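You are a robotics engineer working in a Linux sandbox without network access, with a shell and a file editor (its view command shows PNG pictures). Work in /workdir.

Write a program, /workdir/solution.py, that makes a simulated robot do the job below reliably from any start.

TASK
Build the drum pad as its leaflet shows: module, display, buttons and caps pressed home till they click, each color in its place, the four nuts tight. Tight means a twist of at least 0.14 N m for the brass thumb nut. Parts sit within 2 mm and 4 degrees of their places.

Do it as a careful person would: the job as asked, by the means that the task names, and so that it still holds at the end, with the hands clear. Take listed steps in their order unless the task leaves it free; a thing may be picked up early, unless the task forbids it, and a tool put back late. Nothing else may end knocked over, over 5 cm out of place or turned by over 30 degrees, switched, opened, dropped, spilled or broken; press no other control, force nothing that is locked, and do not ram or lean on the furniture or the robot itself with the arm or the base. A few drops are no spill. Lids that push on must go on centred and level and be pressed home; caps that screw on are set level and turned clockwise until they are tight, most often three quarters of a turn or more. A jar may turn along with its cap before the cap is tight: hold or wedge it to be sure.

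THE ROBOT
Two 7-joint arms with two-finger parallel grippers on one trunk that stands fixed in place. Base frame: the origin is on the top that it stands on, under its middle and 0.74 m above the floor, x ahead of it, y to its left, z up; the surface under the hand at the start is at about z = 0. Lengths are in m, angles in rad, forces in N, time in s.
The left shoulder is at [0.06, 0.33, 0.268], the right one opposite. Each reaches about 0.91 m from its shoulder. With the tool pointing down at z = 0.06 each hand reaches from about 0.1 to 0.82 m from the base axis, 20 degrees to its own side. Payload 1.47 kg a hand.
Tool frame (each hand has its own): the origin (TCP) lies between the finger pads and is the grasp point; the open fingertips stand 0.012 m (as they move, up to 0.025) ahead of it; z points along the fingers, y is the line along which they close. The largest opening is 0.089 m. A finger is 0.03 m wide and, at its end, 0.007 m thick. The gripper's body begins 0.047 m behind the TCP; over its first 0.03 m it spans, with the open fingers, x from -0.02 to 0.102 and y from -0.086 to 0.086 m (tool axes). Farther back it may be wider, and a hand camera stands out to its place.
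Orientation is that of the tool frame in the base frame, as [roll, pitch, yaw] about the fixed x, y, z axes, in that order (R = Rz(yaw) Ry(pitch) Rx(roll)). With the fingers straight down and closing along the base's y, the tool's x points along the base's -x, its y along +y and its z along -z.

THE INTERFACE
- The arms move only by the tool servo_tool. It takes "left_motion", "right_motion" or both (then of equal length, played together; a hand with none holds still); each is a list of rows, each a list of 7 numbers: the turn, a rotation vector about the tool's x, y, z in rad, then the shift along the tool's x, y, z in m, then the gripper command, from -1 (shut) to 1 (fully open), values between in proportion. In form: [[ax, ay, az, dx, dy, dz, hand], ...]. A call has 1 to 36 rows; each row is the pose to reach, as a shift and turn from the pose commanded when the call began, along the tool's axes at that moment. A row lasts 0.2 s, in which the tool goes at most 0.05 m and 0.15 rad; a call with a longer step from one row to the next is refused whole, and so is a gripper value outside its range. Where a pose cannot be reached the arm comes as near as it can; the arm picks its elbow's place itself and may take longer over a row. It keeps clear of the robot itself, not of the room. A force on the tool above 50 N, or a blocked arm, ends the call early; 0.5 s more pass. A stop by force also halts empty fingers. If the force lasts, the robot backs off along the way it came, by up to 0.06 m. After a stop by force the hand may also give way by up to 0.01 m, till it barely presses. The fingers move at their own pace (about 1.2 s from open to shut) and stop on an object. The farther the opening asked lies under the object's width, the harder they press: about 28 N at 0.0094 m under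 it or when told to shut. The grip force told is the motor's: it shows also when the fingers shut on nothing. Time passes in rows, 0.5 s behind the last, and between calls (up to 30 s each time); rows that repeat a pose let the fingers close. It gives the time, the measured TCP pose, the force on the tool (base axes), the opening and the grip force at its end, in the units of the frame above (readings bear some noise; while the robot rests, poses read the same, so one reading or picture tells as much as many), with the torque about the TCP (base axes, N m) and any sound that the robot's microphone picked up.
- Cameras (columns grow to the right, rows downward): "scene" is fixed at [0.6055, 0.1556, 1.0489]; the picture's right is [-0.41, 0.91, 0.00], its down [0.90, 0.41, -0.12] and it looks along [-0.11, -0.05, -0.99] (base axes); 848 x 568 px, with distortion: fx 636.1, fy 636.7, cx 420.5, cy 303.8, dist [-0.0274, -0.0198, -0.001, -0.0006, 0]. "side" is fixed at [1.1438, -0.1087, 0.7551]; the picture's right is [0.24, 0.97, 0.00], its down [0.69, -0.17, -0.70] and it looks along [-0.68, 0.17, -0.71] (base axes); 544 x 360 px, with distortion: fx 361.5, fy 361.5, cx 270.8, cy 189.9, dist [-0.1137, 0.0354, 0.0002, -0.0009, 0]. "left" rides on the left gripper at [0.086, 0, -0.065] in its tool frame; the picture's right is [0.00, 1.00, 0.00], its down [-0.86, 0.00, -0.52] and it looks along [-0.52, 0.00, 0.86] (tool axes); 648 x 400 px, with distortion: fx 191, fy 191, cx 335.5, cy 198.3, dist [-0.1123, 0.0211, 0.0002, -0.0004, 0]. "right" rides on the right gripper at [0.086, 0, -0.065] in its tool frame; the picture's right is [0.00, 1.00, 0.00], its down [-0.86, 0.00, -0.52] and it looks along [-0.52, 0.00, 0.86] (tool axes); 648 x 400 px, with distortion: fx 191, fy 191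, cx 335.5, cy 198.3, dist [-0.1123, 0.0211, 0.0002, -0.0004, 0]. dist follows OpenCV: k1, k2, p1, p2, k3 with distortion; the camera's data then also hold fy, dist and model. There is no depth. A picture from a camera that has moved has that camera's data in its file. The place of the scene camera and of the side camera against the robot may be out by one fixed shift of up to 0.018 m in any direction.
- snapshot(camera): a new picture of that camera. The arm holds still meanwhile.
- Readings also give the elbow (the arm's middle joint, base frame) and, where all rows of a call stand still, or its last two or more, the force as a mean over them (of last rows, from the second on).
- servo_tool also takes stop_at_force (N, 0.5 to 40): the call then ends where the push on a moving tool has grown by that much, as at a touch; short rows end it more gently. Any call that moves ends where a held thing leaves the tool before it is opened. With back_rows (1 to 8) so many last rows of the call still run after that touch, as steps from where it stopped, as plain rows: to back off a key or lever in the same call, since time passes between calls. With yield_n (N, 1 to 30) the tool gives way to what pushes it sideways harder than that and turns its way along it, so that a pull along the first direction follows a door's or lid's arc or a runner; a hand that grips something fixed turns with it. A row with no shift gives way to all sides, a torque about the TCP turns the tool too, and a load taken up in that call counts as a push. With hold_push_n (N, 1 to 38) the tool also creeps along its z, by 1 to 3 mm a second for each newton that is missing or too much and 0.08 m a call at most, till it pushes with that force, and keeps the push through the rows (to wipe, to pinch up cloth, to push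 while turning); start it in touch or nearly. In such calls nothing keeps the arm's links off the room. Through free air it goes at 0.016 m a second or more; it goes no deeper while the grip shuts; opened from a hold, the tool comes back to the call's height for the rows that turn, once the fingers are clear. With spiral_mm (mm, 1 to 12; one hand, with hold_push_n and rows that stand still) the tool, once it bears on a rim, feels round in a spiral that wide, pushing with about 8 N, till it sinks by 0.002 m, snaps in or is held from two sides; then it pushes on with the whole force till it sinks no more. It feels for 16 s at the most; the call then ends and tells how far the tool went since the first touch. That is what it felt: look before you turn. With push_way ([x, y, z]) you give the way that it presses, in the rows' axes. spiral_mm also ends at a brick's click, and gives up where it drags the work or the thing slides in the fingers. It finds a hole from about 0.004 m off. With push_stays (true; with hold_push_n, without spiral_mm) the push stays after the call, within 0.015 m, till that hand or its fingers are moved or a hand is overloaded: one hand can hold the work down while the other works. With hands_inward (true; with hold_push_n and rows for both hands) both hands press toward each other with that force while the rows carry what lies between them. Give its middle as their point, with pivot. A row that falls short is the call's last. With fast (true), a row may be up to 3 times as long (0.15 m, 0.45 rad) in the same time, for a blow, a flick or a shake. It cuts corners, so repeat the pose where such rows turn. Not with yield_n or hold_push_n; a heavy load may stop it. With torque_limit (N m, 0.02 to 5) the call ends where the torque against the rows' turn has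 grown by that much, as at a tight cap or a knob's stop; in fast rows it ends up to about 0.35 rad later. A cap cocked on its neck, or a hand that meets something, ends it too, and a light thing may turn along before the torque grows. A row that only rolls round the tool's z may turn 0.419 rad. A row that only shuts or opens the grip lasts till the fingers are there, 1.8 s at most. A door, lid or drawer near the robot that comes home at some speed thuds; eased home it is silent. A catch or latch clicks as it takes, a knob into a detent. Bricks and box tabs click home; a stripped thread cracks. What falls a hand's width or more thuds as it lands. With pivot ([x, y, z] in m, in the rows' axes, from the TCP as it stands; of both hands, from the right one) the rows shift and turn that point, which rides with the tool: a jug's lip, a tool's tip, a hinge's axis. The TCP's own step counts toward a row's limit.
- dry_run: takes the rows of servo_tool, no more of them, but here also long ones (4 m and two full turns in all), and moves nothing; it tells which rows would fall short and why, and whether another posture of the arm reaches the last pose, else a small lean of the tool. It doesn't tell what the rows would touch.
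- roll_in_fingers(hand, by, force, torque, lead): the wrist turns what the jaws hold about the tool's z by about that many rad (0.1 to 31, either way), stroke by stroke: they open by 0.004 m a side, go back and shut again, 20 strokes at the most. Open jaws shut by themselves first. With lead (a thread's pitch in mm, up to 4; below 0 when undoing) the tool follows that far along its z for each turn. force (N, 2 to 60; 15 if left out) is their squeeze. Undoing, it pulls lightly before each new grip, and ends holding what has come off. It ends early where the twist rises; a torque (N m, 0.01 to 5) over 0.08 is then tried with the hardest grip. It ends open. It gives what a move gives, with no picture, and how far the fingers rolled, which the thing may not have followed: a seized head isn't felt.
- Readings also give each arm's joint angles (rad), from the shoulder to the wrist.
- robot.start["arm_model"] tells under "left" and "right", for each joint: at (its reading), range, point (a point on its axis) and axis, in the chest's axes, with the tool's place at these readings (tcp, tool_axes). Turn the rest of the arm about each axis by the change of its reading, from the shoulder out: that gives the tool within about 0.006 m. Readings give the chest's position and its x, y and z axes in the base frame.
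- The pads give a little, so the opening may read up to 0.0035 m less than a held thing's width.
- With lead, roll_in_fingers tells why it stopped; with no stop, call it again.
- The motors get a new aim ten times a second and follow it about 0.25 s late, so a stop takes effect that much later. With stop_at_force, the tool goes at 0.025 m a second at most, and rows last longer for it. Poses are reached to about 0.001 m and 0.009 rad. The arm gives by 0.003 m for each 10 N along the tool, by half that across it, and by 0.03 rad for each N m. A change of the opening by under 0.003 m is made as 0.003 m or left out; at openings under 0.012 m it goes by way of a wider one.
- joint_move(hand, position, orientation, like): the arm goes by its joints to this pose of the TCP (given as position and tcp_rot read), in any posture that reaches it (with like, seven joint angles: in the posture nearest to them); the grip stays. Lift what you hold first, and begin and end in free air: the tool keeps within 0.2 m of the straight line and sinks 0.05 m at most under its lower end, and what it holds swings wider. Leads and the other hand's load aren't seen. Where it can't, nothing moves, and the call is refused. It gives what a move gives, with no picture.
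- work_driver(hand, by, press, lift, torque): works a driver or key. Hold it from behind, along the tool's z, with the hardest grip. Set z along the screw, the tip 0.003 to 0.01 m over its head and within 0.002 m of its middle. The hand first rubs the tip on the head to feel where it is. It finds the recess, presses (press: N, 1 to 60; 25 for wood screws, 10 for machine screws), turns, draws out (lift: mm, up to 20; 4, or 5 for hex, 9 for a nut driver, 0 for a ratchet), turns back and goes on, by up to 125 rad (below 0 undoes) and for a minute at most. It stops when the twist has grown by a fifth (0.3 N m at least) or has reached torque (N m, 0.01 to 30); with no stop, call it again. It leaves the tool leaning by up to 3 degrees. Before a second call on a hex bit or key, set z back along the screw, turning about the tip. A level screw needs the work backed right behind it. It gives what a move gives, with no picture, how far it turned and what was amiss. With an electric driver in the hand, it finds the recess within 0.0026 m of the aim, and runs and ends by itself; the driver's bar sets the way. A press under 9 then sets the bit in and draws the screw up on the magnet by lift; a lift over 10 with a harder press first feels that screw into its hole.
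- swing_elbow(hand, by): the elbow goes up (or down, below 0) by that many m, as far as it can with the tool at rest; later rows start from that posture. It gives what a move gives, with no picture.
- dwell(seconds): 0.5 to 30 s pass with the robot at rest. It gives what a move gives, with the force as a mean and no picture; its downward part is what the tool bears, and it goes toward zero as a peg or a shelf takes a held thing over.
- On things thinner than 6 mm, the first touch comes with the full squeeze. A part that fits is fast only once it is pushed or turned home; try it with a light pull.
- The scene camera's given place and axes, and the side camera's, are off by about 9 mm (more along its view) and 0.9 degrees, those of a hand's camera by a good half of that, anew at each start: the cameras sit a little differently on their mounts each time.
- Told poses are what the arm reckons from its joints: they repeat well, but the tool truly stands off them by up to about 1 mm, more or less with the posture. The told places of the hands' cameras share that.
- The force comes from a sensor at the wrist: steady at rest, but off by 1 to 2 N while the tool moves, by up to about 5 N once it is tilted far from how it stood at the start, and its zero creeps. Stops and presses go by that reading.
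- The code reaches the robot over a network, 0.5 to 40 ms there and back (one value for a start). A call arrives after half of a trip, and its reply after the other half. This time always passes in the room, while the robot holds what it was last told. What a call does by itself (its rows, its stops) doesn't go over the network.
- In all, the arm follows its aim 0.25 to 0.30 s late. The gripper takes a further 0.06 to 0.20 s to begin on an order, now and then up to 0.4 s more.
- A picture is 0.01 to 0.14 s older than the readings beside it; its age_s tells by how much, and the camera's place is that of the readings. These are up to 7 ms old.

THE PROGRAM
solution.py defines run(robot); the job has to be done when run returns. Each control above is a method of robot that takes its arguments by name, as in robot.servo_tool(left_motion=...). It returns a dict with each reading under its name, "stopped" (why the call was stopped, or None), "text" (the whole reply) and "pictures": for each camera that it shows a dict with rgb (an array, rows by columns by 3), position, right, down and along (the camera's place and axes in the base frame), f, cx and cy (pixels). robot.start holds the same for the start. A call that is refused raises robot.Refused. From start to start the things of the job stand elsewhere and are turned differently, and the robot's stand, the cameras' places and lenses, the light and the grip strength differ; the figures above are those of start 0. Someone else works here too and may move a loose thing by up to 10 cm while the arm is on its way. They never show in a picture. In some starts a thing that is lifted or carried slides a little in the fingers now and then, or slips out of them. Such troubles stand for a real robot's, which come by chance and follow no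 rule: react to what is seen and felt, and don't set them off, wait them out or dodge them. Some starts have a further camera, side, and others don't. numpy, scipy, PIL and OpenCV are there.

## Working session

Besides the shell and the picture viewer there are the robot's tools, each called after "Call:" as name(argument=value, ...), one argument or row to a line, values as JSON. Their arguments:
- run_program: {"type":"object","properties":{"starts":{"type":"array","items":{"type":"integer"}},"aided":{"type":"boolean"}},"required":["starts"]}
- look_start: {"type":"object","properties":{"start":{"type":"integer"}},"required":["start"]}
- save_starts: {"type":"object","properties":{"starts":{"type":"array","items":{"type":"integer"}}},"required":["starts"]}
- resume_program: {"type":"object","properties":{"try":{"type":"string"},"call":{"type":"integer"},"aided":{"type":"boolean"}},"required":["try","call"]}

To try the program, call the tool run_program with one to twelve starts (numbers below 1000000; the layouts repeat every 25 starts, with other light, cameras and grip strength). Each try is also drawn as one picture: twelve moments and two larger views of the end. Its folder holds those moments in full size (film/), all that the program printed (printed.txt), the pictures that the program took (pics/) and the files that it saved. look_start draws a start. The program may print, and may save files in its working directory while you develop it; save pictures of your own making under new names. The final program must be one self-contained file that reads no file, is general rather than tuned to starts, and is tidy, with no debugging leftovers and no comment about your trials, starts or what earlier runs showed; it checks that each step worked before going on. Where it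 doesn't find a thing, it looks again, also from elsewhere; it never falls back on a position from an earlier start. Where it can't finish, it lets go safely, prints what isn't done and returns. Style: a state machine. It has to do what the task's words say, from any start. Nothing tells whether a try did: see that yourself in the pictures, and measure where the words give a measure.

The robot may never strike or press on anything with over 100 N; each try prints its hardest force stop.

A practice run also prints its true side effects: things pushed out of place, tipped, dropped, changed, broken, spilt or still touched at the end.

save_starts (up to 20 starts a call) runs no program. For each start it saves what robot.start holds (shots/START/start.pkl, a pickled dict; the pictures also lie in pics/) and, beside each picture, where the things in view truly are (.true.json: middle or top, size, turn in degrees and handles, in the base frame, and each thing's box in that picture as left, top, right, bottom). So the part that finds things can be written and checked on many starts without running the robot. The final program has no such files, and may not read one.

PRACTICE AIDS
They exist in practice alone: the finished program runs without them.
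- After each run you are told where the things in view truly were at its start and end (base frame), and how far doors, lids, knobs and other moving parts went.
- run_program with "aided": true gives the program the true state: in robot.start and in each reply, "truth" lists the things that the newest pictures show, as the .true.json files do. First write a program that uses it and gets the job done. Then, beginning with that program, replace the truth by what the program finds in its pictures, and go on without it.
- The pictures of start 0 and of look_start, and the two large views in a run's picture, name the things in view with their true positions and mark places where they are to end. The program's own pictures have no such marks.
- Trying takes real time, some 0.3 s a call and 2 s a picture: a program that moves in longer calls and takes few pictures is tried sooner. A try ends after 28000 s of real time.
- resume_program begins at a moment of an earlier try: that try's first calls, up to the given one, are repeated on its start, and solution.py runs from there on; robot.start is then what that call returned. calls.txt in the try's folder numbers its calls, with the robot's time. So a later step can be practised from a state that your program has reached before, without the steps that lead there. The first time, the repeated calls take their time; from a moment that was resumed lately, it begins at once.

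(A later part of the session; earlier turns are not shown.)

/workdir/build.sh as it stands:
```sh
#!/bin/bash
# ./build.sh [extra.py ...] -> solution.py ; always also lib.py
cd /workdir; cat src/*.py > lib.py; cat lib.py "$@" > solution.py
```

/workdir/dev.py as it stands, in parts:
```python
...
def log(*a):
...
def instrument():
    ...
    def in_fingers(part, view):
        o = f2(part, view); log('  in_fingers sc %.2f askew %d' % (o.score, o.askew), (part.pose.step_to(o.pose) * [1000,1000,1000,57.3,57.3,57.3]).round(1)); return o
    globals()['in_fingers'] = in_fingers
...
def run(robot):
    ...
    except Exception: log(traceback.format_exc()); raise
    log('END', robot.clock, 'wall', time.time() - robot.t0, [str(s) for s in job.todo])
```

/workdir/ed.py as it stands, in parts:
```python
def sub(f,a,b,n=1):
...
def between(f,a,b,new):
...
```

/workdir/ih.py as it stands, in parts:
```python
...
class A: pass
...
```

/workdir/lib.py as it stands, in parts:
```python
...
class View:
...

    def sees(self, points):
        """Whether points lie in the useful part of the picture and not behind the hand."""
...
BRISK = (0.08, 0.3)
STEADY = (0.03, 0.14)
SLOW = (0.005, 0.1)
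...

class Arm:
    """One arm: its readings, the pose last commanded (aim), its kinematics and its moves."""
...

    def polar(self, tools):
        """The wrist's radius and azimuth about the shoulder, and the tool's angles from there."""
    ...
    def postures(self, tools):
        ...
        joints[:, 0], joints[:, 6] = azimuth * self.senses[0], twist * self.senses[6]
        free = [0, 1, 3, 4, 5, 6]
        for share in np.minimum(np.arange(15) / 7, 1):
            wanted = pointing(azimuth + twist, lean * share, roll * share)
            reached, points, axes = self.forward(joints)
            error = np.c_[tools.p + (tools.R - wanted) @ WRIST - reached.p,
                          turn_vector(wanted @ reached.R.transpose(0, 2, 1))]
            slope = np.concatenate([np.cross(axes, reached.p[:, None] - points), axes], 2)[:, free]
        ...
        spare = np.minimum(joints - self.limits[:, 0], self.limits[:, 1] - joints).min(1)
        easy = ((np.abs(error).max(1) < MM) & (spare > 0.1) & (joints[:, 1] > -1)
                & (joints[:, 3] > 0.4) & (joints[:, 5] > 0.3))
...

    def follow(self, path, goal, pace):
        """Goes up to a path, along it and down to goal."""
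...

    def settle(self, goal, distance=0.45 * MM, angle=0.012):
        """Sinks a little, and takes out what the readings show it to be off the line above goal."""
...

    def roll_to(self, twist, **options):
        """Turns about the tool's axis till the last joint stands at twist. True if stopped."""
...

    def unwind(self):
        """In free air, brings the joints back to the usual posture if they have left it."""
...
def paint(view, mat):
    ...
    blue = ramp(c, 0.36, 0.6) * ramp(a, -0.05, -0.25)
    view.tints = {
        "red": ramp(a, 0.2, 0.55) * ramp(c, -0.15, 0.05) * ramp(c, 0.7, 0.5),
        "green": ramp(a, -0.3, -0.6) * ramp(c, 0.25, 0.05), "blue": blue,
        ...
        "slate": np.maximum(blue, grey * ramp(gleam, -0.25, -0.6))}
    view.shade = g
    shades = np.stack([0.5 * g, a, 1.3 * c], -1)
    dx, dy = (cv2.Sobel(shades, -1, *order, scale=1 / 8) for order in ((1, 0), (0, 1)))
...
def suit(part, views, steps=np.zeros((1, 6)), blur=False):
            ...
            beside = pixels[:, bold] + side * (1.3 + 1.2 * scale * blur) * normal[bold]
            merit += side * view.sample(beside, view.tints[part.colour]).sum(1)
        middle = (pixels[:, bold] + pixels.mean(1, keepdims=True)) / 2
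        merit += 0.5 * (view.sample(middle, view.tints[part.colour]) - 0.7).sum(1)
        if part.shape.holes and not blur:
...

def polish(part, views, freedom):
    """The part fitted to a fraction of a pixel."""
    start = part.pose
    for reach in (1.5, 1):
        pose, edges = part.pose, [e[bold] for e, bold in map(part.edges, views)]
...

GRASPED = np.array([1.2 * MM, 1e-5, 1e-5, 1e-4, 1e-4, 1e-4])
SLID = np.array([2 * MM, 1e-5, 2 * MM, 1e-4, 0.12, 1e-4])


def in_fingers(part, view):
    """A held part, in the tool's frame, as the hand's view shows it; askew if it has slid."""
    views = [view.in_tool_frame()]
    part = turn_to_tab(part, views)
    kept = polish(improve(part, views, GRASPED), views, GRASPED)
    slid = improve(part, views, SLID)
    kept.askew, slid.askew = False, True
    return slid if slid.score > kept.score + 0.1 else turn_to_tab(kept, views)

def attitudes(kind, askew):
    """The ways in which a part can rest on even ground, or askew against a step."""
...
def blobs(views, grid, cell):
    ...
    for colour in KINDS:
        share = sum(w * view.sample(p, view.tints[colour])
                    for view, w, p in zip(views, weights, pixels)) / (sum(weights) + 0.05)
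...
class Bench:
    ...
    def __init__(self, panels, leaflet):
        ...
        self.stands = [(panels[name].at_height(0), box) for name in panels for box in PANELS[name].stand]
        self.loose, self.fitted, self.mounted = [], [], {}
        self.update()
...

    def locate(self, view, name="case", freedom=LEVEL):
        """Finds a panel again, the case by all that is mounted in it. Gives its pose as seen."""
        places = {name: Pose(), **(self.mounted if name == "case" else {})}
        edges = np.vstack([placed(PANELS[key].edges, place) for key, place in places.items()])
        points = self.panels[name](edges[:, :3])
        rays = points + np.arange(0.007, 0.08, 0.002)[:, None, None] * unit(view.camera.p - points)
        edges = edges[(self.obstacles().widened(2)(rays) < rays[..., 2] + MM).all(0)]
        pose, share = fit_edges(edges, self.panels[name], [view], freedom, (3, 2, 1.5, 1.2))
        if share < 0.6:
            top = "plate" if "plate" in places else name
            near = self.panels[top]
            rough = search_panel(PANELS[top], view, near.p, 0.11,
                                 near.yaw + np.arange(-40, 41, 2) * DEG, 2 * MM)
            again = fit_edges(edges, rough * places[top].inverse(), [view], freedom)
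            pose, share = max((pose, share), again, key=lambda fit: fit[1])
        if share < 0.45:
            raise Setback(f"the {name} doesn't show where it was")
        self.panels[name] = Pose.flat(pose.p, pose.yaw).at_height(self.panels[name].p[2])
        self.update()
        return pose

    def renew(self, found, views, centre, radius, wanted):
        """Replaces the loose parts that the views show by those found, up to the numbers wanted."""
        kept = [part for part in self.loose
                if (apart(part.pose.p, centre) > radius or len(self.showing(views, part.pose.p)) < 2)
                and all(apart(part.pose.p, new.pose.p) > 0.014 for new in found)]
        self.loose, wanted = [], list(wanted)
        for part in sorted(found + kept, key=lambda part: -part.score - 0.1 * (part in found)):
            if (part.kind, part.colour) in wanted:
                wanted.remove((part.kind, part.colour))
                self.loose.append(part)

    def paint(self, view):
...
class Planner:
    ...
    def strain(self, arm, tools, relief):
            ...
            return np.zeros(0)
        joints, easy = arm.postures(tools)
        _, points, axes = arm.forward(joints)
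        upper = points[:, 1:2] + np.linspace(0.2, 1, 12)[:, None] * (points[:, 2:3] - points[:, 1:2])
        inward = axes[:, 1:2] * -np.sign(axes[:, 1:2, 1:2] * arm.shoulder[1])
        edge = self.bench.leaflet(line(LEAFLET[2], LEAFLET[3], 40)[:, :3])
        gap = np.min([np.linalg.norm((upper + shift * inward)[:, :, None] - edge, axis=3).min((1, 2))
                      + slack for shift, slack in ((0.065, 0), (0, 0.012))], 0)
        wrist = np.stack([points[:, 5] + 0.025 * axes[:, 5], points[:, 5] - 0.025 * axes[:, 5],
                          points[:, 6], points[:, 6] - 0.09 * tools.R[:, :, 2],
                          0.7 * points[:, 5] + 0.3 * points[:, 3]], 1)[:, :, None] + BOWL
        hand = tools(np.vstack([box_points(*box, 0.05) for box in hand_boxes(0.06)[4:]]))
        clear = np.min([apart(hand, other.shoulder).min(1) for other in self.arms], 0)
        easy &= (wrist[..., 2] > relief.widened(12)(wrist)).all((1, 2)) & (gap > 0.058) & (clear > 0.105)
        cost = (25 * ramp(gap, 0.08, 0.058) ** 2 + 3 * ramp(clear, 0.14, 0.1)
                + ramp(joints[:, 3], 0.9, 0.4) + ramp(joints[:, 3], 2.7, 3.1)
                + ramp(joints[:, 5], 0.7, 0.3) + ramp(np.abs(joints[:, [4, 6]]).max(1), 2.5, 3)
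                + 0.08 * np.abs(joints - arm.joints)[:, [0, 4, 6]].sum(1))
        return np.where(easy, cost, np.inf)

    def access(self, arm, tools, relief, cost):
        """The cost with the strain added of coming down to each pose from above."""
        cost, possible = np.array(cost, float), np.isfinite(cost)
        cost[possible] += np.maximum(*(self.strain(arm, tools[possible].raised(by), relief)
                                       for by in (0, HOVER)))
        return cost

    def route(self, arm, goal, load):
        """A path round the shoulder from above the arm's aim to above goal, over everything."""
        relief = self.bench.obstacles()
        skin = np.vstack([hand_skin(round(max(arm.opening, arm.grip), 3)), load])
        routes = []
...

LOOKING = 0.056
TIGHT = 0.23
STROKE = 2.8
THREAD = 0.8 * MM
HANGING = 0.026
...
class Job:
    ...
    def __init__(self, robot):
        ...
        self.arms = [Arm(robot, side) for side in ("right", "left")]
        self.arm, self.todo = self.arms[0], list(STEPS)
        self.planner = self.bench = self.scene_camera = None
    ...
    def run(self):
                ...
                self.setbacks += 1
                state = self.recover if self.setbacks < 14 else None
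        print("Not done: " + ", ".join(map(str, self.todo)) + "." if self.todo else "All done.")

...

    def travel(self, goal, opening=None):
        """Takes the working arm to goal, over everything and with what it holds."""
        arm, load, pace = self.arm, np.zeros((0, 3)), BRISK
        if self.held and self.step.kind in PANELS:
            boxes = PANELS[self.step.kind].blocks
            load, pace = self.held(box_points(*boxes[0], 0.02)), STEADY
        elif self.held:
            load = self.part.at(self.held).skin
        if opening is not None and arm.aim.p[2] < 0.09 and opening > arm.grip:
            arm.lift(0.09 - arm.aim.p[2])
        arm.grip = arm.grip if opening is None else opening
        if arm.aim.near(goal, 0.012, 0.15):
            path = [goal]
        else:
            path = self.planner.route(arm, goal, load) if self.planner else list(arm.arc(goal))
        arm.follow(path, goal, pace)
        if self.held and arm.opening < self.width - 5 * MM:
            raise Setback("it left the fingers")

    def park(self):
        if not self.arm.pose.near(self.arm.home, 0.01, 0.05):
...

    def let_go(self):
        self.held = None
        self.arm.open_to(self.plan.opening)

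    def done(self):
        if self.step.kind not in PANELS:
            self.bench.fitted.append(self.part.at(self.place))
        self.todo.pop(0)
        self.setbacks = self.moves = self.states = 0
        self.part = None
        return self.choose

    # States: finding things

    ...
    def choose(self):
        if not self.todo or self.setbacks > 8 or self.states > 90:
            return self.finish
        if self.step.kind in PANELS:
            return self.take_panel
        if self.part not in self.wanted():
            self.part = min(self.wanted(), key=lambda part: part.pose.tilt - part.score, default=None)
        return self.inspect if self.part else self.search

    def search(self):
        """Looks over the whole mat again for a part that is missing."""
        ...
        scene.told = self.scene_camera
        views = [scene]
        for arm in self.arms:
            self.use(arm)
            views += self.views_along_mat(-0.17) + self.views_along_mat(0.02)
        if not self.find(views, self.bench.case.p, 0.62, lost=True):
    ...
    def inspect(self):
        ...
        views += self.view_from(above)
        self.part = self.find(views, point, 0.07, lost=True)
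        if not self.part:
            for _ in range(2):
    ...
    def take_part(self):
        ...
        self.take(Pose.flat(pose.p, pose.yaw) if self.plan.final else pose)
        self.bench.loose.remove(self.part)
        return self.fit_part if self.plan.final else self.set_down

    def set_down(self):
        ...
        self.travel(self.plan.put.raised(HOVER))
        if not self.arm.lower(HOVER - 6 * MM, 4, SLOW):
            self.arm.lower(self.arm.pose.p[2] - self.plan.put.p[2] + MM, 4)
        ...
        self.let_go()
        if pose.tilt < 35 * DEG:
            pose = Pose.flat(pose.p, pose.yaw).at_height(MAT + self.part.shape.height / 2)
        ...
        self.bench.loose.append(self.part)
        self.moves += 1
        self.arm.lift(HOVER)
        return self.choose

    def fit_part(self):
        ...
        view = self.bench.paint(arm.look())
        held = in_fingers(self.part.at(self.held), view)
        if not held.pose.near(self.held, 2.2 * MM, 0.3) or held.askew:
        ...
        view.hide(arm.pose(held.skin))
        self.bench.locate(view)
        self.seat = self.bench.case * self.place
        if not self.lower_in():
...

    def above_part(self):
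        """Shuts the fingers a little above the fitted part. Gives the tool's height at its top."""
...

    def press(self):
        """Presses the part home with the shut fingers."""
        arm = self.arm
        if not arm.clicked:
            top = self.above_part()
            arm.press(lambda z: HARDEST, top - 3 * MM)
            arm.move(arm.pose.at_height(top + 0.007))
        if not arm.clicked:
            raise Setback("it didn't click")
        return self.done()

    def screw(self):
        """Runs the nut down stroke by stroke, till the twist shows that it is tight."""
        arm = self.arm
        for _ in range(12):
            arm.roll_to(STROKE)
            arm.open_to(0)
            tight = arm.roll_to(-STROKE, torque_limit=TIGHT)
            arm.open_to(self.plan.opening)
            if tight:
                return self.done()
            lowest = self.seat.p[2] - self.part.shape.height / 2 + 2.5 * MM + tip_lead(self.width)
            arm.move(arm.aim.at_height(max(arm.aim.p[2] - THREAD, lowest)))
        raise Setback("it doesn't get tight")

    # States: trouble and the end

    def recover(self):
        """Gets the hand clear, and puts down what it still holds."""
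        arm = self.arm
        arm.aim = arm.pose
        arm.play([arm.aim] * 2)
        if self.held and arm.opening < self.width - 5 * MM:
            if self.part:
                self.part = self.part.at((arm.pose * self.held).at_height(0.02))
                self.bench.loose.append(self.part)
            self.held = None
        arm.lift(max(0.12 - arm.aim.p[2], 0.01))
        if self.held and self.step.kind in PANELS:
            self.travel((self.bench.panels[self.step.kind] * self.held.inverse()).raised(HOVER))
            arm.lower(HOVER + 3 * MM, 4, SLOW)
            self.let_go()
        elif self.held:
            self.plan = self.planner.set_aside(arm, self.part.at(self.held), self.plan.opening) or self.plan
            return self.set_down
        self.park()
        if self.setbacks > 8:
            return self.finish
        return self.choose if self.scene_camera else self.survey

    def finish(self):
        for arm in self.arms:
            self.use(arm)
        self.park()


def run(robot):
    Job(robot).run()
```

```bash
cd /workdir; cat > t30.py <<'E'
import rec,numpy as np
np.set_printoptions(suppress=True,precision=2,linewidth=200)
R=[]
for st in (25,27,31,34,35,37,29):
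    r=rec.load('runs/017_start%d'%st)
    for k,c in enumerate(r):
        if c[0]=='snapshot' or isinstance(c[2],tuple):continue
        if c[0]=='swing_elbow':
            s=c[1]['hand'];a=np.array(prev[s+'_joint angles']);b=np.array(c[2][s+'_joint angles'])
            R.append([a[1],a[2],b[1],b[2],b[4],a[2]*np.sin(a[1]),b[2]*np.sin(b[1]),c[2]['clock']-prev['clock'],1000*np.linalg.norm(np.array(prev[s+'_position'])-c[2][s+'_position'])])
        prev=c[2]
R=np.array(R);print(len(R));print(R[np.argsort(R[:,0])][::4])
E
python3 t30.py
```

```text
97
[[-1.06  0.81 -0.8   0.21  0.18 -0.7  -0.15  1.4   0.54]
 [-0.78  0.65 -0.66  0.19  0.15 -0.45 -0.12  1.2   0.37]
 [ 0.57  0.4   0.54  0.07 -0.04  0.22  0.04  1.2   0.75]
 [ 0.59  0.38  0.59  0.38 -0.26  0.21  0.21  1.4   0.37]
 [ 0.6   0.34  0.6   0.34 -0.23  0.19  0.19  1.    0.3 ]
 [ 0.61  0.27  0.6   0.27 -0.19  0.15  0.15  1.3   0.1 ]
 [ 0.64  0.69  0.54  0.3  -0.19  0.41  0.16  1.5   0.65]
 [ 0.67 -0.36  0.67 -0.35  0.25 -0.22 -0.22  1.    0.14]
 [ 0.68  0.45  0.65  0.33 -0.24  0.28  0.2   1.1   0.1 ]
 [ 0.68  0.25  0.68  0.25 -0.31  0.16  0.16  1.6   0.2 ]
 [ 0.69  0.37  0.66  0.12 -0.08  0.24  0.07  1.3   0.37]
 [ 0.7   0.4   0.67  0.17 -0.26  0.26  0.1   1.8   0.17]
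 [ 0.74  0.32  0.74  0.32 -0.23  0.21  0.21  0.9   0.41]
 [ 0.77  0.79  0.62  0.26 -0.17  0.55  0.15  1.9   0.37]
 [ 0.8   0.75  0.64  0.12  0.53  0.54  0.07  1.6   1.47]
 [ 0.82  0.34  0.79  0.08 -0.07  0.25  0.06  1.8   0.46]
 [ 0.85  0.36  0.83  0.16 -0.13  0.27  0.12  1.3   0.46]
 [ 0.87  0.42  0.85  0.26 -0.22  0.32  0.2   1.3   0.33]
 [ 0.9   0.72  0.82  0.46 -0.55  0.56  0.33  1.3   0.64]
 [ 0.93  0.38  0.9   0.17 -0.15  0.31  0.13  1.3   0.2 ]
 [ 0.94  0.43  0.91  0.28 -0.38  0.35  0.22  1.2   0.14]
 [ 1.05 -0.31  1.05 -0.31  0.07 -0.27 -0.27  1.2   0.14]
 [ 1.15 -0.95  0.83 -0.18 -1.44 -0.87 -0.14  2.2   1.44]
 [ 1.23 -0.84  1.11 -0.39  0.07 -0.79 -0.35  1.5   2.12]
 [ 1.51  1.29  0.96  0.28  1.03  1.29  0.23  2.1   1.42]]
```

```bash
cd /workdir; sed -n 110,230p src/c_view.py; cat ed.py; ./lg 17 29 | grep -A3 screw | head -20; grep -n 'torque_limit' runs/017_start29/out.txt | sed "s/  */ /g; s/'//g" | cut -c1-170 | tail -17
```

```text
def search_panel(panel, view, centre, radius, yaws, cell):
    """The level pose at centre's height, within radius and at one of yaws, that suits best."""
    margin = int(np.hypot(*panel.size) / 2 / cell) + 2
    half = (int(radius / cell) + margin + 0.5) * cell
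    layers = [(edge_field(view, ground_grid(centre, half, cell, centre[2] + z)),
               panel.edges[np.isclose(panel.edges[:, 2], z)]) for z in np.unique(panel.edges[:, 2])]
    grid = ground_grid(centre, half, cell, centre[2])
    tint = np.where(view.sees(grid), panel.tint(view.sample(view.project(grid))), 0.3)
    size = len(grid) - 2 * margin

    def gathered(layer, points, pose):
        cells = np.round(pose(points)[:, :2] / cell).astype(int) + margin
        return (layer[row:row + size, column:column + size] for column, row in cells)

    best, best_score = None, -np.inf
    for yaw in yaws:
        pose = Pose.flat((0, 0, 0), yaw)
        score = 0
        for field, edges in layers:
            double = 2 * (np.arctan2(edges[:, 4], edges[:, 3]) + yaw)
            ways = np.c_[np.cos(double), np.sin(double)].astype(np.float32)
            for patch, way in zip(gathered(field, edges[:, :3], pose), ways):
                score = score + patch[..., 0] * way[0] + patch[..., 1] * way[1]
        share = sum(gathered(tint, panel.face, pose)) / len(panel.face)
        score = score / len(panel.edges) * (0.2 + share)
        row, column = np.unravel_index(score.argmax(), score.shape)
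        if score[row, column] > best_score:
            best, best_score = Pose.flat(grid[row + margin, column + margin], yaw), score.max()
    return best


def edge_misfit(view, points, traced, camera=None):
    pixels, normal, found = traced
    return ((view.project(points, camera) - pixels) * normal).sum(1)[found]


LEVEL = np.array([0.02, 0.02, 1e-5, 1e-5, 1e-5, 0.2])
LOOSE = np.array([0.02, 0.02, 0.005, 0.05, 0.05, 0.2])


def fit_edges(edges, pose, views, freedom=LEVEL, reaches=(4, 2.5, 1.5, 1.5)):
    """Fits a pose to the pictures' edges. Gives it and the share of seen edges that agree."""
    start = pose
    for reach in reaches:
        traced = [view.trace(placed(edges, pose), reach) for view in views]
        moved = start.step_to(pose)

        def residuals(step):
            points = pose.nudged(step)(edges[:, :3])
            return np.concatenate([edge_misfit(v, points, t) for v, t in zip(views, traced)])

        step = least_squares(residuals, 6, lambda s: (moved + s) / freedom, 0.2 + reach / 5, 3)
        agree = (np.abs(residuals(step)) < 0.8).sum()
        pose = pose.nudged(step)
    seen = sum(view.sees(pose(edges[:, :3])).sum() for view in views)
    return pose, agree / max(seen, 0.25 * len(edges))


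def find_panel(name, view, near, radius=0.05):
    """A panel's pose in one close picture and the share of its edges that agree."""
    panel, fits = PANELS[name], []
    yaws = near.yaw + np.arange(-6, 7, 1.5) * DEG
    for rise in (0, -6 * MM, 6 * MM, -12 * MM, 12 * MM):
        rough = search_panel(panel, view, near.p + UP * rise, radius, yaws, 2 * MM)
        fits.append(fit_edges(panel.edges, rough, [view], LOOSE, (5, 3, 2, 1.5)))
        if fits[-1][1] > 0.8:
            break
    return max(fits, key=lambda fit: fit[1])


def adjust(arm, panels, traces, tips, noise):
    """One fit of mount, arm height and panels to traced edges. Gives the panels and the misfit."""
    off = np.r_[MOUNT.step_to(arm.mount), arm.bias[2]]

    def unpack(x):
        return arm.mount.nudged(x[:6]), UP * x[6], {
            name: panels[name].nudged(np.r_[step[:2], 0, 0, 0, step[2]])
            for name, step in zip(panels, x[7:].reshape(-1, 3))}

    def residuals(x):
        mount, rise, poses = unpack(x)
        points = {name: pose(PANELS[name].edges[:, :3]) - rise for name, pose in poses.items()}
        return np.concatenate(
            [edge_misfit(v, points[name], t, v.tool * mount) for v, name, t in traces]
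            + [edge_misfit(v, v.tool(FINGERTIPS[:, :3]), t, v.tool * mount) for v, t in tips])

    x = least_squares(residuals, 7 + 3 * len(panels), lambda x: (off + x[:7]) / MOUNT_SPREAD, noise)
    misfit = np.percentile(np.abs(residuals(x)), 75)
    arm.mount, rise, panels = unpack(x)
    arm.bias = arm.bias + rise
    return panels, misfit


def calibrate(arm, views, shown, panels):
    """Calibrates a hand's camera on its views, of which each shows the named panel well or None."""
    traces, arm.mount, arm.bias = [], MOUNT, np.zeros(3)
    for view, name in zip(views, shown):
        pose, share = find_panel(name, view, panels[name]) if name else (None, 0)
        if share > 0.65:
            traces.append((view, name, view.trace(placed(PANELS[name].edges, pose), 1.5)))
    if len(traces) < 2:
        return panels, np.inf
    panels, misfit = adjust(arm, {name: panels[name] for _, name, _ in traces}, traces, [], 5)
    for reach in (3, 2, 1.5):
        for view in views:
            view.mask_hand()
        traces = [(view, name, view.trace(placed(PANELS[name].edges, pose), reach))
                  for view in views for name, pose in panels.items()]
        tips = [(view, view.trace(placed(FINGERTIPS, view.tool), reach, False)) for view in views]
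        panels, misfit = adjust(arm, panels, [t for t in traces if t[2][2].sum() > 20], tips,
                                0.2 + reach / 5)
    return panels, misfit


def sub(f,a,b,n=1):
    f=f if '/' in f or f.endswith('.py') else __import__('glob').glob('src/'+f+'_*')[0]
    s=open(f).read();assert s.count(a)>=1,(f,a);open(f,'w').write(s.replace(a,b) if n==0 else s.replace(a,b,n))
def between(f,a,b,new):
    f=f if '/' in f or f.endswith('.py') else __import__('glob').glob('src/'+f+'_*')[0]
    s=open(f).read();i=s.index(a);j=s.index(b,i+1);open(f,'w').write(s[:i]+new+s[j:])
#158 232.8 screw the brass nut at (-100, -72)
#197 321.7 inspect the brass nut at (100, 72)
 part sc 0.82 lead 0.25 tilt 0 r FIT c0.4 pick(l0 r0) put(l0 R0.48) ERR [-0. 0.68 -0.5 ] tilt 0.0/0 yaw 168.00
#203 329.7 take_part the brass nut at (100, 72)
--
#220 354.8 screw the brass nut at (100, 72)
#254 434.9 inspect the brass nut at (100, -72)
 part sc 0.90 lead 0.32 tilt 0 r FIT c0.3 pick(l0 r0) put(l0 R0.59) ERR [-0.09 0.77 -0.5 ] tilt 0.0/0 yaw -74.00
#261 443.9 take_part the brass nut at (100, -72)
--
#279 468.4 screw the brass nut at (100, -72)
Not done: the brass nut at (-100, 72), the red button at (-72, -8), the yellow button at (-24, -8), the green button at (24, -8), the blue button at (72, -8), the white b
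END 554.4.2564 ['the brass nut at (-100, 72)', 'the red button at (-72, -8)', 'the yellow button at (-24, -8)', 'the green button at (24, -8)', 'the blue button at (72, -
259: #191 311.1 r servo n13 [ 556.8 -209.5 81.3] w19.8 F [-0.2, 0.6, -0.8] Tz -0.02 {torque_limit: 0.23} 
264: #196 320.5 r servo n13 [ 556.9 -209.5 80.4] w18.6 F [-0.9, 0.4, 0.6] Tz -0.2 {torque_limit: 0.23} {stopped: stopped in row 5: the torque grew by the amount asked; th
303: #223 362.7 r servo n14 [412.5 -9.1 85.3] w18.2 F [0.0, -0.4, -0.4] Tz 0.01 {torque_limit: 0.23} 
308: #228 374.3 r servo n14 [412.4 -9.1 84.1] w18.2 F [1.1, -2.5, 0.1] Tz 0.02 {torque_limit: 0.23} 
313: #233 386.1 r servo n14 [411.9 -9.1 83.5] w18.2 F [0.1, -0.3, -1.9] Tz 0.01 {torque_limit: 0.23} 
318: #238 397.5 r servo n14 [412.4 -9.1 83. ] w18.6 F [0.1, -3.4, 0.5] Tz 0.0 {torque_limit: 0.23} 
323: #243 409.7 r servo n14 [412.2 -8.8 81.8] w18.2 F [0.4, 0.4, -0.8] Tz 0.02 {torque_limit: 0.23} 
328: #248 421.8 r servo n14 [412.6 -8.6 81.2] w18.6 F [0.4, -0.2, -0.2] Tz 0.01 {torque_limit: 0.23} 
333: #253 433.7 r servo n14 [412.3 -8.9 80.5] w18.6 F [0.0, 0.7, -0.3] Tz -0.24 {torque_limit: 0.23} {stopped: stopped in row 14: the torque grew by the amount asked; the
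374: #282 476.1 r servo n14 [557. -8.9 85.7] w18.2 F [0.0, 0.2, -0.4] Tz -0.01 {torque_limit: 0.23} 
379: #287 487.4 r servo n13 [557.1 -8.7 84.6] w20.1 F [0.4, 0.0, -0.7] Tz -0.02 {torque_limit: 0.23} 
384: #292 498.6 r servo n13 [557.4 -8.5 84.3] w18.2 F [0.3, 3.0, 0.1] Tz -0.02 {torque_limit: 0.23} 
389: #297 509.5 r servo n13 [556.9 -9.3 83.4] w20.1 F [-0.2, 0.3, -0.3] Tz -0.01 {torque_limit: 0.23} 
394: #302 520.9 r servo n13 [557.1 -8.6 82.6] w18.6 F [0.4, 0.1, -0.8] Tz -0.02 {torque_limit: 0.23} 
399: #307 532.6 r servo n13 [557. -8.9 81.6] w20.1 F [-0.8, 0.2, -0.3] Tz -0.02 {torque_limit: 0.23} 
404: #312 543.5 r servo n13 [557.4 -8.5 80.7] w18.6 F [1.7, 2.0, -0.8] Tz 0.0 {torque_limit: 0.23} 
409: #317 553.0 r servo n13 [557.3 -8.9 80.6] w18.2 F [-0.6, -0.3, -0.1] Tz -0.12 {torque_limit: 0.23} {stopped: stopped in row 8: the torque grew by the amount asked; th
```

```bash
cd /workdir; python3 - <<'E'
from ed import *
between('e','GRASPED =','def attitudes','''GRASPED = np.array([1.2 * MM, 1e-5, 1e-5, 1e-4, 1e-4, 1e-4])


def in_fingers(part, view):
    """The pose of a held part in the tool's frame, as the hand's view shows it."""
    views = [view.in_tool_frame()]
    part = improve(turn_to_tab(part, views), views, GRASPED)
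    return turn_to_tab(polish(part, views, 2 * GRASPED, (4, 2.5, 1.5, 1)), views).pose


''')
sub('e','def polish(part, views, freedom):','def polish(part, views, freedom, reaches=(1.5, 1)):')
sub('e','for reach in (1.5, 1):','for reach in reaches:')
E
./build.sh; cat > t23.py <<'E'
from ih import *
import lib
R=load()
for mode in ('cur','noimprove'):
  for kind in ('button','cap','nut','display','module'):
    rows=[]
    for d,k,p,v,t,tool in R:
        if p.kind!=kind or '36' in d and k==123:continue
        row=[]
        for pert in ([0,0,0,0,0,0],[-2*MM,0,0,0,0,0],[2*MM,0,0,0,0,0],[0,0,-3*MM,0,0,0],[0,0,0,0,0.14,0],[0,0,0,0,-0.14,0]):
            P=Pose((0,0,0.02))*Pose().nudged(np.array(pert,float))*Pose((0,0,-0.02))*p.pose
            q=turn_to_tab(p.at(P),[v])
            if mode=='cur':q=improve(q,[v],GRASPED)
            q=polish(q,[v],2*GRASPED,(4,2.5,1.5,1))
            row+=[(q.pose.p-P.p)[0]/MM]
        rows.append(row)
    rows=np.array(rows);print(mode,kind,len(rows),*np.percentile(rows,[0,50,100],axis=0).T)
E
OMP_NUM_THREADS=1 python3 t23.py
```

```text
cur button 39 [-1.32 -0.47  0.16] [0.67 1.51 2.14] [-3.31 -2.48 -1.86] [0.68 2.11 3.44] [-4.81 -2.26 -1.26] [-3.12  3.95  4.4 ]
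cur cap 21 [-0.62  0.14  0.82] [1.37 2.16 2.82] [-2.61 -1.85 -1.23] [2.18 2.6  3.7 ] [-1.14 -0.41  0.15] [0.02 0.75 1.58]
cur nut 5 [-0.9  -0.49 -0.02] [1.1  1.56 1.98] [-2.9  -2.49 -2.  ] [2.37 2.58 3.08] [-0.36  0.2   0.45] [-0.88 -0.31  0.31]
cur display 4 [-2.5  -0.4   0.21] [-0.52  1.71  2.2 ] [-4.52 -2.45 -1.8 ] [-0.03  2.57  3.46] [-1.46  0.76  1.44] [-3.24 -0.28  0.3 ]
cur module 22 [-1.81 -0.41  0.47] [0.19 1.59 2.47] [-3.8  -2.4  -1.52] [1.5  2.23 3.21] [-2.64  0.04  3.04] [-4.59 -1.96 -1.16]
noimprove button 39 [-1.21 -0.48  0.05] [0.73 1.47 1.96] [-3.09 -2.39 -1.82] [0.51 1.1  1.63] [-2.44 -1.55  0.18] [0.68 1.16 1.74]
noimprove cap 21 [-0.61  0.14  0.76] [1.34 2.08 2.69] [-2.59 -1.81 -1.15] [-0.98  2.23  2.96] [-1.09 -0.43  0.17] [0.   0.71 1.53]
noimprove nut 5 [-0.86 -0.4   0.01] [1.09 1.44 1.95] [-2.83 -2.32 -1.96] [2.29 2.54 3.01] [-0.32  0.22  0.45] [-0.84 -0.27  0.29]
noimprove display 4 [-0.44 -0.42  0.19] [-0.48  1.65  2.16] [-2.37 -2.06  0.94] [-0.05  2.3   2.51] [0.1  0.45 0.71] [-2.1  -0.55 -0.21]
noimprove module 22 [-1.73 -0.23  0.56] [-0.21  0.83  2.39] [-2.46 -1.72 -0.21] [0.29 1.33 2.59] [-0.27  0.29  1.4 ] [-1.95 -0.91  0.95]
```

```bash
cd /workdir; python3 - <<'E'
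from ed import *
# memory: tints as bytes
sub('e','''    view.tints = {
        "red"''','''    tints = {
        "red"''')
sub('e','''    view.shade = g
''','''    view.tints = {colour: (255 * tint).astype(np.uint8) for colour, tint in tints.items()}
    view.shade = g.copy()
''')
sub('e','view.sample(beside, view.tints[part.colour])','view.tint(beside, part.colour)')
sub('e','view.sample(middle, view.tints[part.colour])','view.tint(middle, part.colour)')
sub('e','view.sample(p, view.tints[colour])','view.tint(p, colour)')
sub('c','''    def sees(self, points):''','''    def tint(self, pixels, colour):
        """How much these pixels have that colour, from 0 to 1."""
        return self.sample(pixels, self.tints[colour]) / np.float32(255)

    def sees(self, points):''')

# arm
sub('d','STEADY = (0.03, 0.14)','CARRYING = (0.035, 0.25)\nSTEADY = (0.03, 0.14)')
sub('d','''    def polar(self, tools):''','''    def approach(self, joints, places, axes, free=slice(7)):
        """Joint angles one least step nearer to these tool poses, and how far off they were."""
        reached, points, hinges = self.forward(joints)
        error = np.c_[places - reached.p, turn_vector(axes @ reached.R.transpose(0, 2, 1))]
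        slope = np.concatenate([np.cross(hinges, reached.p[:, None] - points), hinges], 2)[:, free]
        step = np.linalg.solve(slope @ slope.transpose(0, 2, 1) + 1e-4 * np.eye(slope.shape[1]),
                               slope @ error[..., None])[..., 0]
        joints = joints.copy()
        joints[:, free] += step / np.maximum(1, np.abs(step).max(1, keepdims=True) / 0.5)
        return joints, np.abs(error).max(1)

    def polar(self, tools):''')
between('d','        free = [0, 1, 3, 4, 5, 6]','        spare =','''        for share in np.minimum(np.arange(15) / 7, 1):
            axes = pointing(azimuth + twist, lean * share, roll * share)
            joints, error = self.approach(joints, tools.p + (tools.R - axes) @ WRIST, axes,
                                          [0, 1, 3, 4, 5, 6])
''')
sub('d','(np.abs(error).max(1) < MM)','(error < MM)')
between('d','    def follow(self','    def settle','''    def before_sag(self, rows):
        """How many of the rows can be run before the elbow has sunk too far to one side."""
        joints, limit = self.joints[None], max(0.45, sag(self.joints) + 0.25)
        for count, pose in enumerate(rows, 1):
            for _ in range(2):
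                joints, _ = self.approach(joints, pose.p, pose.R)
            if sag(joints[0]) > limit:
                break
        return count

    def follow(self, path, goal, pace):
        """Goes up to a path, along it and down to goal, and keeps the elbow high."""
        rows = []
        for leg in ([self.aim, path[0]], path, [path[-1], goal]):
            if not all(pose.near(leg[0], 0.1 * MM, 0.001) for pose in leg):
                rows += self.spaced(leg, pace) + leg[-1:]
        rows = rows or [goal]
        while rows:
            count = self.before_sag(rows)
            if self.play(rows[:count], fast=pace is not STEADY):
                raise Setback(f"the {self.side} arm was stopped on its way")
            rows = rows[count:]
            if sag(self.joints) > 0.36:
                self.read(self.robot.swing_elbow(hand=self.side, by=0.3))
        if not self.pose.near(goal, 2 * MM, 0.015):
            self.play([goal] * 2)
        if not self.pose.near(goal, 2 * MM, 0.015) and self.pose.near(goal, 15 * MM, 0.1):
            self.aim = self.pose
            self.move(goal)
        if not self.pose.near(goal, 3 * MM, 0.03):
            self.aim = self.pose
            self.missed.append(goal)
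            raise FellShort(f"the {self.side} arm fell short")

''')
sub('d','''class Arm:''','''def sag(joints):
    """How far the elbow has swung out of the upright plane through shoulder and wrist."""
    return abs(joints[2] * np.sin(joints[1]))


class Arm:''')
between('d','    def roll_to','    def unwind','''    def roll_to(self, twist, step=0.41, **options):
        """Turns about the tool's axis till the last joint stands at twist. True if stopped."""
        angles = np.linspace(0, self.twist - twist, int(abs(self.twist - twist) / step) + 2)[1:]
        return self.play([self.aim * Pose.flat((0, 0, 0), a) for a in angles], **options)

''')

# planner
between('g','        joints, easy = arm.postures(tools)\n        _, points, axes','    def access','''        joints, easy = arm.postures(tools)
        _, points, axes = arm.forward(joints)
        other, = (a for a in self.arms if a is not arm)
        edge = self.bench.leaflet(line(LEAFLET[2], LEAFLET[3], 40)[:, :3])

        def to_edge(first, last, shift=0):
            link = points[:, [first]] + np.linspace(0, 1, 14)[:, None] * np.diff(points[:, [first, last]], 1, 1)
            return np.linalg.norm((link + shift)[:, :, None] - edge, axis=3).min((1, 2))

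        inward = axes[:, 1:2] * -np.sign(axes[:, 1:2, 1:2] * arm.shoulder[1])
        gap = np.min([to_edge(1, 2, 0.065 * inward), to_edge(1, 2) + 0.012,
                      to_edge(3, 5) - 0.012 - 0.04 * ramp(abs(joints[:, 4]), 0.2, 1)], 0)
        wrist = np.stack([points[:, 5] + 0.025 * axes[:, 5], points[:, 5] - 0.025 * axes[:, 5],
                          points[:, 6], points[:, 6] + 0.09 * tools.R[:, :, 2],
                          0.7 * points[:, 5] + 0.3 * points[:, 3]], 1)
        hand = tools(np.vstack([box_points(*box, 0.05) for box in hand_boxes(0.06)[4:]]))
        clear = np.min([apart(hand, column).min(1) for column in (arm.shoulder, other.shoulder)]
                       + [apart(wrist, column).min(1) - size for column, size in (
                           (other.shoulder, 0.09), (other.home.p, 0.08), (np.zeros(3), 0.06))], 0)
        wrist = wrist[:, :, None] + BOWL
        easy &= (wrist[..., 2] > relief.widened(12)(wrist)).all((1, 2)) & (gap > 0.058) & (clear > 0.105)
        cost = (25 * ramp(gap, 0.08, 0.058) ** 2 + 4 * ramp(clear, 0.16, 0.1)
                + ramp(joints[:, 3], 0.9, 0.4) + ramp(joints[:, 3], 2.7, 3.1)
                + ramp(joints[:, 5], 0.7, 0.3) + ramp(np.abs(joints[:, [4, 6]]).max(1), 2.5, 3)
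                + 0.08 * np.abs(joints - arm.joints)[:, [0, 4, 6]].sum(1) + 0.4 * np.abs(joints[:, 4]))
        return np.where(easy, cost, np.inf)

''')
sub('g','skin = np.vstack([hand_skin(round(max(arm.opening, arm.grip), 3)), load])',
 'skin = np.vstack([load] + [hand_skin(round(w, 3)) for w in np.linspace(arm.opening, arm.grip, 3)])')
E
python3 - <<'E'
from jb import *
d=rd(17,25);j=job(states(d)[3][1]);a=j.arms[0]
t,p,ax=a.forward(a.joints[None]);print(t.p,p[0],t.R[0][:,2],(p[0,6]-t.p[0])@t.R[0],(p[0,5]-t.p[0])@t.R[0])
E
```

```text
[[ 0.41 -0.03  0.05]] [[ 0.06 -0.33  0.27]
 [ 0.06 -0.33  0.27]
 [ 0.14 -0.3   0.55]
 [ 0.18 -0.27  0.54]
 [ 0.36 -0.09  0.3 ]
 [ 0.36 -0.09  0.3 ]
 [ 0.41 -0.03  0.2 ]] [-0. -0. -1.] [-0.    0.   -0.15] [ 0.    0.08 -0.25]
```

```bash
cd /workdir; python3 - <<'E'
from ed import *
sub('g','points[:, 6] + 0.09 * tools.R','points[:, 6] - 0.09 * tools.R')
# job
between('h','    def travel(self','    def park','''    def travel(self, goal, opening=None):
        """Takes the working arm to goal, over everything and with what it holds."""
        arm, load, pace = self.arm, np.zeros((0, 3)), BRISK
        if self.held and self.step.kind in PANELS:
            load, pace = self.held(box_points(*PANELS[self.step.kind].blocks[0], 0.02)), STEADY
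        elif self.held:
            load, pace = self.part.at(self.held).skin, CARRYING
        arm.grip = arm.grip if opening is None else opening
        direct = arm.aim.near(goal, 0.012, 0.15)
        arm.follow([goal] if direct else self.planner.route(arm, goal, load) if self.planner
                   else list(arm.arc(goal)), goal, pace)
        if self.emptied():
            raise Setback("it left the fingers")

    def emptied(self):
        """Whether the fingers have lost what they held."""
        return self.held and self.arm.opening < self.width - 5 * MM

''')
sub('h','''    def done(self):
        if self.step.kind not in PANELS:''','''    def done(self, sure=True):
        """Leaves the step behind, with the hand clear of it."""
        self.arm.lift(0.035)
        if not sure:
            self.doubtful.append(self.step)
        if self.step.kind not in PANELS:''')
sub('h','self.todo = self.arms[0], list(STEPS)','self.todo, self.doubtful = self.arms[0], list(STEPS), []')
sub('h','''        print("Not done: " + ", ".join(map(str, self.todo)) + "." if self.todo else "All done.")''',
'''        left = self.doubtful + self.todo
        print("Not done: " + ", ".join(map(str, left)) + "." if left else "All done.")''')
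between('h','        held = in_fingers(','        self.bench.locate(view)\n','''        expected, self.held = self.held, in_fingers(self.part.at(self.held), view)
        if not self.held.near(expected, 2.2 * MM, 0.3):
            raise Setback("it has slid in the fingers")
        view.hide(arm.pose(self.part.at(self.held).skin))
''')
between('h','    def above_part','    # States: trouble','''    def press(self):
        """Presses the part home with the shut fingers, unless it has clicked already."""
        arm = self.arm
        top = self.seat.p[2] + self.part.shape.height / 2 + tip_lead(0)
        for _ in range(2):
            if not arm.clicked:
                arm.move(Pose(self.seat.p, arm.aim.R).at_height(top + 0.01))
                arm.open_to(0)
                arm.press(lambda z: HARDEST, top - 3 * MM)
        return self.done(arm.clicked)

    def screw(self):
        """Runs the nut down stroke by stroke, till a slow stroke confirms that it is tight."""
        arm, turned, snug = self.arm, 0, False
        lowest = self.seat.p[2] - self.part.shape.height / 2 + 2.5 * MM + tip_lead(self.width)
        for _ in range(16):
            first = min(max(arm.twist, 1 - STROKE), STROKE) if snug else STROKE
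            arm.roll_to(first)
            arm.open_to(0)
            if arm.opening < self.width - 5 * MM:
                raise Setback("it isn't on its stud")
            stopped = arm.roll_to(*((first - 1, 0.1) if snug else [-STROKE]), torque_limit=TIGHT)
            turned += first - arm.twist
            sinking = THREAD * (first - arm.twist) / (2 * np.pi)
            arm.open_to(self.plan.opening)
            if stopped and snug and turned > RUN_DOWN:
                return self.done()
            snug = stopped and not snug
            arm.move(arm.aim.at_height(max(arm.aim.p[2] - sinking, lowest)))
        return self.done(sure=False)

''')
sub('h','THREAD = 0.8 * MM','THREAD = 0.9 * MM\nRUN_DOWN = 24')
between('h','    def recover','def run(robot)','''    def recover(self):
        """Gets the hand clear, puts down what it still holds, or looks for what it has lost."""
        arm = self.arm
        arm.aim = arm.pose
        arm.play([arm.aim] * 2)
        lost = self.emptied()
        if lost:
            self.held = None
        arm.lift(max(0.12 - arm.aim.p[2], 0.01))
        if self.setbacks > PATIENCE + 2 or self.setbacks > PATIENCE and not self.held:
            return self.finish
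        if self.held and self.step.kind in PANELS:
            self.travel((self.bench.panels[self.step.kind] * self.held.inverse()).raised(HOVER))
            self.put_down(HOVER + 3 * MM)
        elif self.held:
            self.plan = self.planner.set_aside(arm, self.part.at(self.held), self.plan.opening)
            if not self.plan:
                raise Setback("there is no room to put it down")
            return self.set_down
        self.park()
        return self.survey if not self.scene_camera else self.search if lost else self.choose

    def finish(self):
        """Lowers what is still held till it touches, lets go and takes both hands away."""
        if self.held:
            self.put_down(self.arm.aim.p[2])
        for arm in self.arms:
            self.use(arm)
        self.park()


''')
sub('h','state = self.recover if self.setbacks < 14 else None','state = self.recover if self.setbacks < PATIENCE + 6 else None')
sub('h','LOOKING = 0.056','PATIENCE = 8\nLOOKING = 0.056')
sub('h','self.setbacks > 8 or self.states','self.setbacks > PATIENCE or self.states')
sub('h','''    def let_go(self):
        self.held = None
        self.arm.open_to(self.plan.opening)
''','''    def let_go(self):
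        self.held = None
        self.arm.open_to(self.width + 2 * GAP)

    def put_down(self, depth):
        """Lowers what is held by depth or till it touches, and leaves it there. Gives its pose."""
        if not self.arm.lower(depth - 7 * MM, 4, SLOW):
            self.arm.lower(7 * MM, 4)
        pose = self.arm.pose * self.held
        self.let_go()
        self.arm.lift(HOVER)
        return pose
''')
between('h','        if not self.arm.lower(HOVER - 6','        if pose.tilt < 35','''        pose = self.put_down(HOVER + MM)
''')
sub('h','''        self.moves += 1
        self.arm.lift(HOVER)
''','''        self.moves += 1
''')
sub('h','''        self.plan = self.planner.set_aside(arm, self.part.at(self.held), self.plan.opening)''','''        self.plan = self.planner.set_aside(arm, self.part.at(self.held), self.width + 2 * GAP)''')
# search and inspect
sub('h','''        views = [scene]
        for arm in self.arms:
            self.use(arm)
            views += self.views_along_mat(-0.17)''','''        if self.step.kind in PANELS:
            self.bench.find_again(self.step.kind, scene)
            return self.choose
        views = [scene]
        for arm in self.arms:
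            self.use(arm)
            views += self.views_along_mat(-0.17)''')
sub('h','''        self.part = self.find(views, point, 0.07, lost=True)
        if not self.part:''','''        self.bench.loose.remove(self.part)
        self.part = self.find(views, point, 0.07, lost=True)
        if not self.part:''')
# panels
between('f','    def locate(self','    def renew','''    def locate(self, view, name="case", freedom=LEVEL):
        """Finds a panel again, the case by all that is mounted in it. Gives its pose as seen."""
        places = {name: Pose(), **(self.mounted if name == "case" else {})}
        edges = np.vstack([placed(PANELS[key].edges, place) for key, place in places.items()])
        points = self.panels[name](edges[:, :3])
        rays = points + np.arange(0.007, 0.08, 0.002)[:, None, None] * unit(view.camera.p - points)
        edges = edges[(self.obstacles().widened(2)(rays) < rays[..., 2] + MM).all(0)]
        fallen = name in self.fallen
        pose, share = fit_edges(edges, self.panels[name], [view], *(
            (ADRIFT, (8, 5, 3, 2, 1.5, 1.2)) if fallen else (freedom, (3, 2, 1.5, 1.2))))
        if share < 0.6:
            top = "plate" if "plate" in places else name
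            near = self.panels[top]
            rough = search_panel(PANELS[top], view, near.p, 0.11,
                                 near.yaw + np.arange(-40, 41, 2) * DEG, 2 * MM)
            again = fit_edges(edges, rough * places[top].inverse(), [view], ADRIFT if fallen else freedom)
            pose, share = max((pose, share), again, key=lambda fit: fit[1])
        if share < 0.45:
            raise Setback(f"the {name} doesn't show where it was")
        self.panels[name] = pose if fallen else Pose.flat(pose.p, pose.yaw).at_height(self.panels[name].p[2])
        self.update()
        return pose

    def find_again(self, name, scene):
        """Finds a panel that has fallen, in the scene camera's picture."""
        rough = search_panel(PANELS[name], scene, np.r_[self.case.p[:2], 0.03], 0.42,
                             np.arange(0, 360, 4) * DEG, 3 * MM)
        self.panels[name] = fit_edges(PANELS[name].edges, rough, [scene], ADRIFT)[0]
        self.fallen.add(name)
        self.update()

''')
sub('f','self.loose, self.fitted, self.mounted = [], [], {}','self.loose, self.fitted, self.mounted, self.fallen = [], [], {}, set()')
sub('c','LOOSE = np.array([0.02, 0.02, 0.005, 0.05, 0.05, 0.2])','LOOSE = np.array([0.02, 0.02, 0.005, 0.05, 0.05, 0.2])\nADRIFT = np.array([0.03, 0.03, 0.02, 0.2, 0.2, 0.2])')
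sub('dev.py',"""o = f2(part, view); log('  in_fingers sc %.2f askew %d' % (o.score, o.askew), (part.pose.step_to(o.pose) * [1000,1000,1000,57.3,57.3,57.3]).round(1)); return o""","""o = f2(part, view); log('  in_fingers', (part.pose.step_to(o) * [1000,1000,1000,57.3,57.3,57.3]).round(1)[[0,5]]); return o""")
sub('dev.py',"log('END', robot.clock, 'wall', time.time() - robot.t0, [str(s) for s in job.todo])","log('END', robot.clock, 'real', int(time.time() - robot.t0), 'rss', __import__('resource').getrusage(0).ru_maxrss // 1024, len(job.todo), len(job.doubtful))")
E
cat > e1.py <<'E'
STOP=lambda job,name: job.robot.clock>2600
E
./build.sh dev.py e1.py; python3 -m pyflakes lib.py 2>/dev/null | head; cat t11.py
```

```text
# offline planner test on the detected parts
from t5 import *
def desc(p):
    if not p:return 'NONE'
    a=pointing_angles(p.pick.R);b=pointing_angles(p.put.R)
    return '%s %s c%.1f pick(l%d r%d) put(l%d R%.2f)'%(p.arm.side[0],'FIT' if p.final else 'stage',p.cost,a[1]/DEG,a[2]/DEG,b[1]/DEG,apart(p.put.p,p.arm.shoulder))
def simulate(B,arms,verbose=True):
    P=Planner(B,arms);tot=0
    for a in arms:a.joints=a.postures(Poses.of(a.home))[0][0];a.aim=a.home
    for st in STEPS:
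        t0=time.time()
        if st.kind in PANELS:
            p=P.for_panel(st)
            if verbose or not p or p.cost>5:print(' ',st,desc(p))
            B.mounted[st.kind]=st.place;B.update();continue
        c=[q for q in B.loose if (q.kind,q.colour)==(st.kind,st.colour)]
        if not c:print('  missing',st);continue
        part=c[0];txt='  %s tilt %d R(%.2f %.2f) z%.0f: '%(st,part.pose.tilt/DEG,*[apart(part.pose.p,a.shoulder) for a in arms],part.skin[:,2].min()/MM);bad=False
        for k in range(5):
            p=P.for_part(part,st);txt+=desc(p)+' | '
            bad|=not p or p.cost>(6 if p.final else 13 if part.pose.tilt<140*DEG else 33)
            if not p or p.final:break
            tot+=1
            pose=p.put*p.pick.inverse()*part.pose
            if pose.tilt<45*DEG:pose=Pose.flat(pose.p,pose.yaw)
            else:pose=Pose(pose.p,turn(UP*heading(pose.axis))@turn([0,(84 if part.kind=='button' else 90)*DEG,0]))
            part.pose=pose.at_height(MAT+part.shape.depth(pose.R));part.moves+=1
        B.loose.remove(part);B.fitted.append(part.at(st.place))
        if verbose or bad:print(txt,'%.1fs'%(time.time()-t0))
    print('  moves',tot)
if __name__=='__main__':
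  for d in RUNS[int(sys.argv[1]):int(sys.argv[2])]:
    arms,V,W,T=load(d);B=Bench(W,Pose(*pickle.load(open('v/leaf_'+d[-2:]+'.pkl','rb'))))
    B.loose=[Part(k,c,Pose(p,R),s) for k,c,p,R,s in pickle.load(open('v/parts_'+d[-2:]+'.pkl','rb'))]
    print(d,len(B.loose));simulate(B,list(arms.values()),len(sys.argv)>3)
```

```bash
cd /workdir; sed -i 's/P.for_part(part,st)/P.for_part(part,st,k)/; s/;part.moves+=1//' t11.py; (OMP_NUM_THREADS=1 python3 t11.py 0 6 > v/o1.txt 2>&1 &) ; OMP_NUM_THREADS=1 timeout 570 python3 t11.py 6 12 > v/o2.txt 2>&1; sleep 5; cat v/o1.txt v/o2.txt | cut -c1-260
```

```text
runs/014_start35 18
  moves 10
runs/014_start36 18
  moves 7
runs/014_start37 18
  the red cap at (-72, 52) tilt 90 R(0.84 0.73) z-0: r stage c22.9 pick(l54 r0) put(l-15 R0.59) | r FIT c0.8 pick(l0 r0) put(l0 R0.41) |  1.0s
  the blue cap at (72, 52) tilt 0 R(0.84 0.64) z9: r FIT c7.6 pick(l0 r0) put(l0 R0.37) |  2.0s
  moves 14
runs/014_start38 18
  moves 6
runs/014_start47 18
  moves 6
runs/014_start48 18
  moves 9
```

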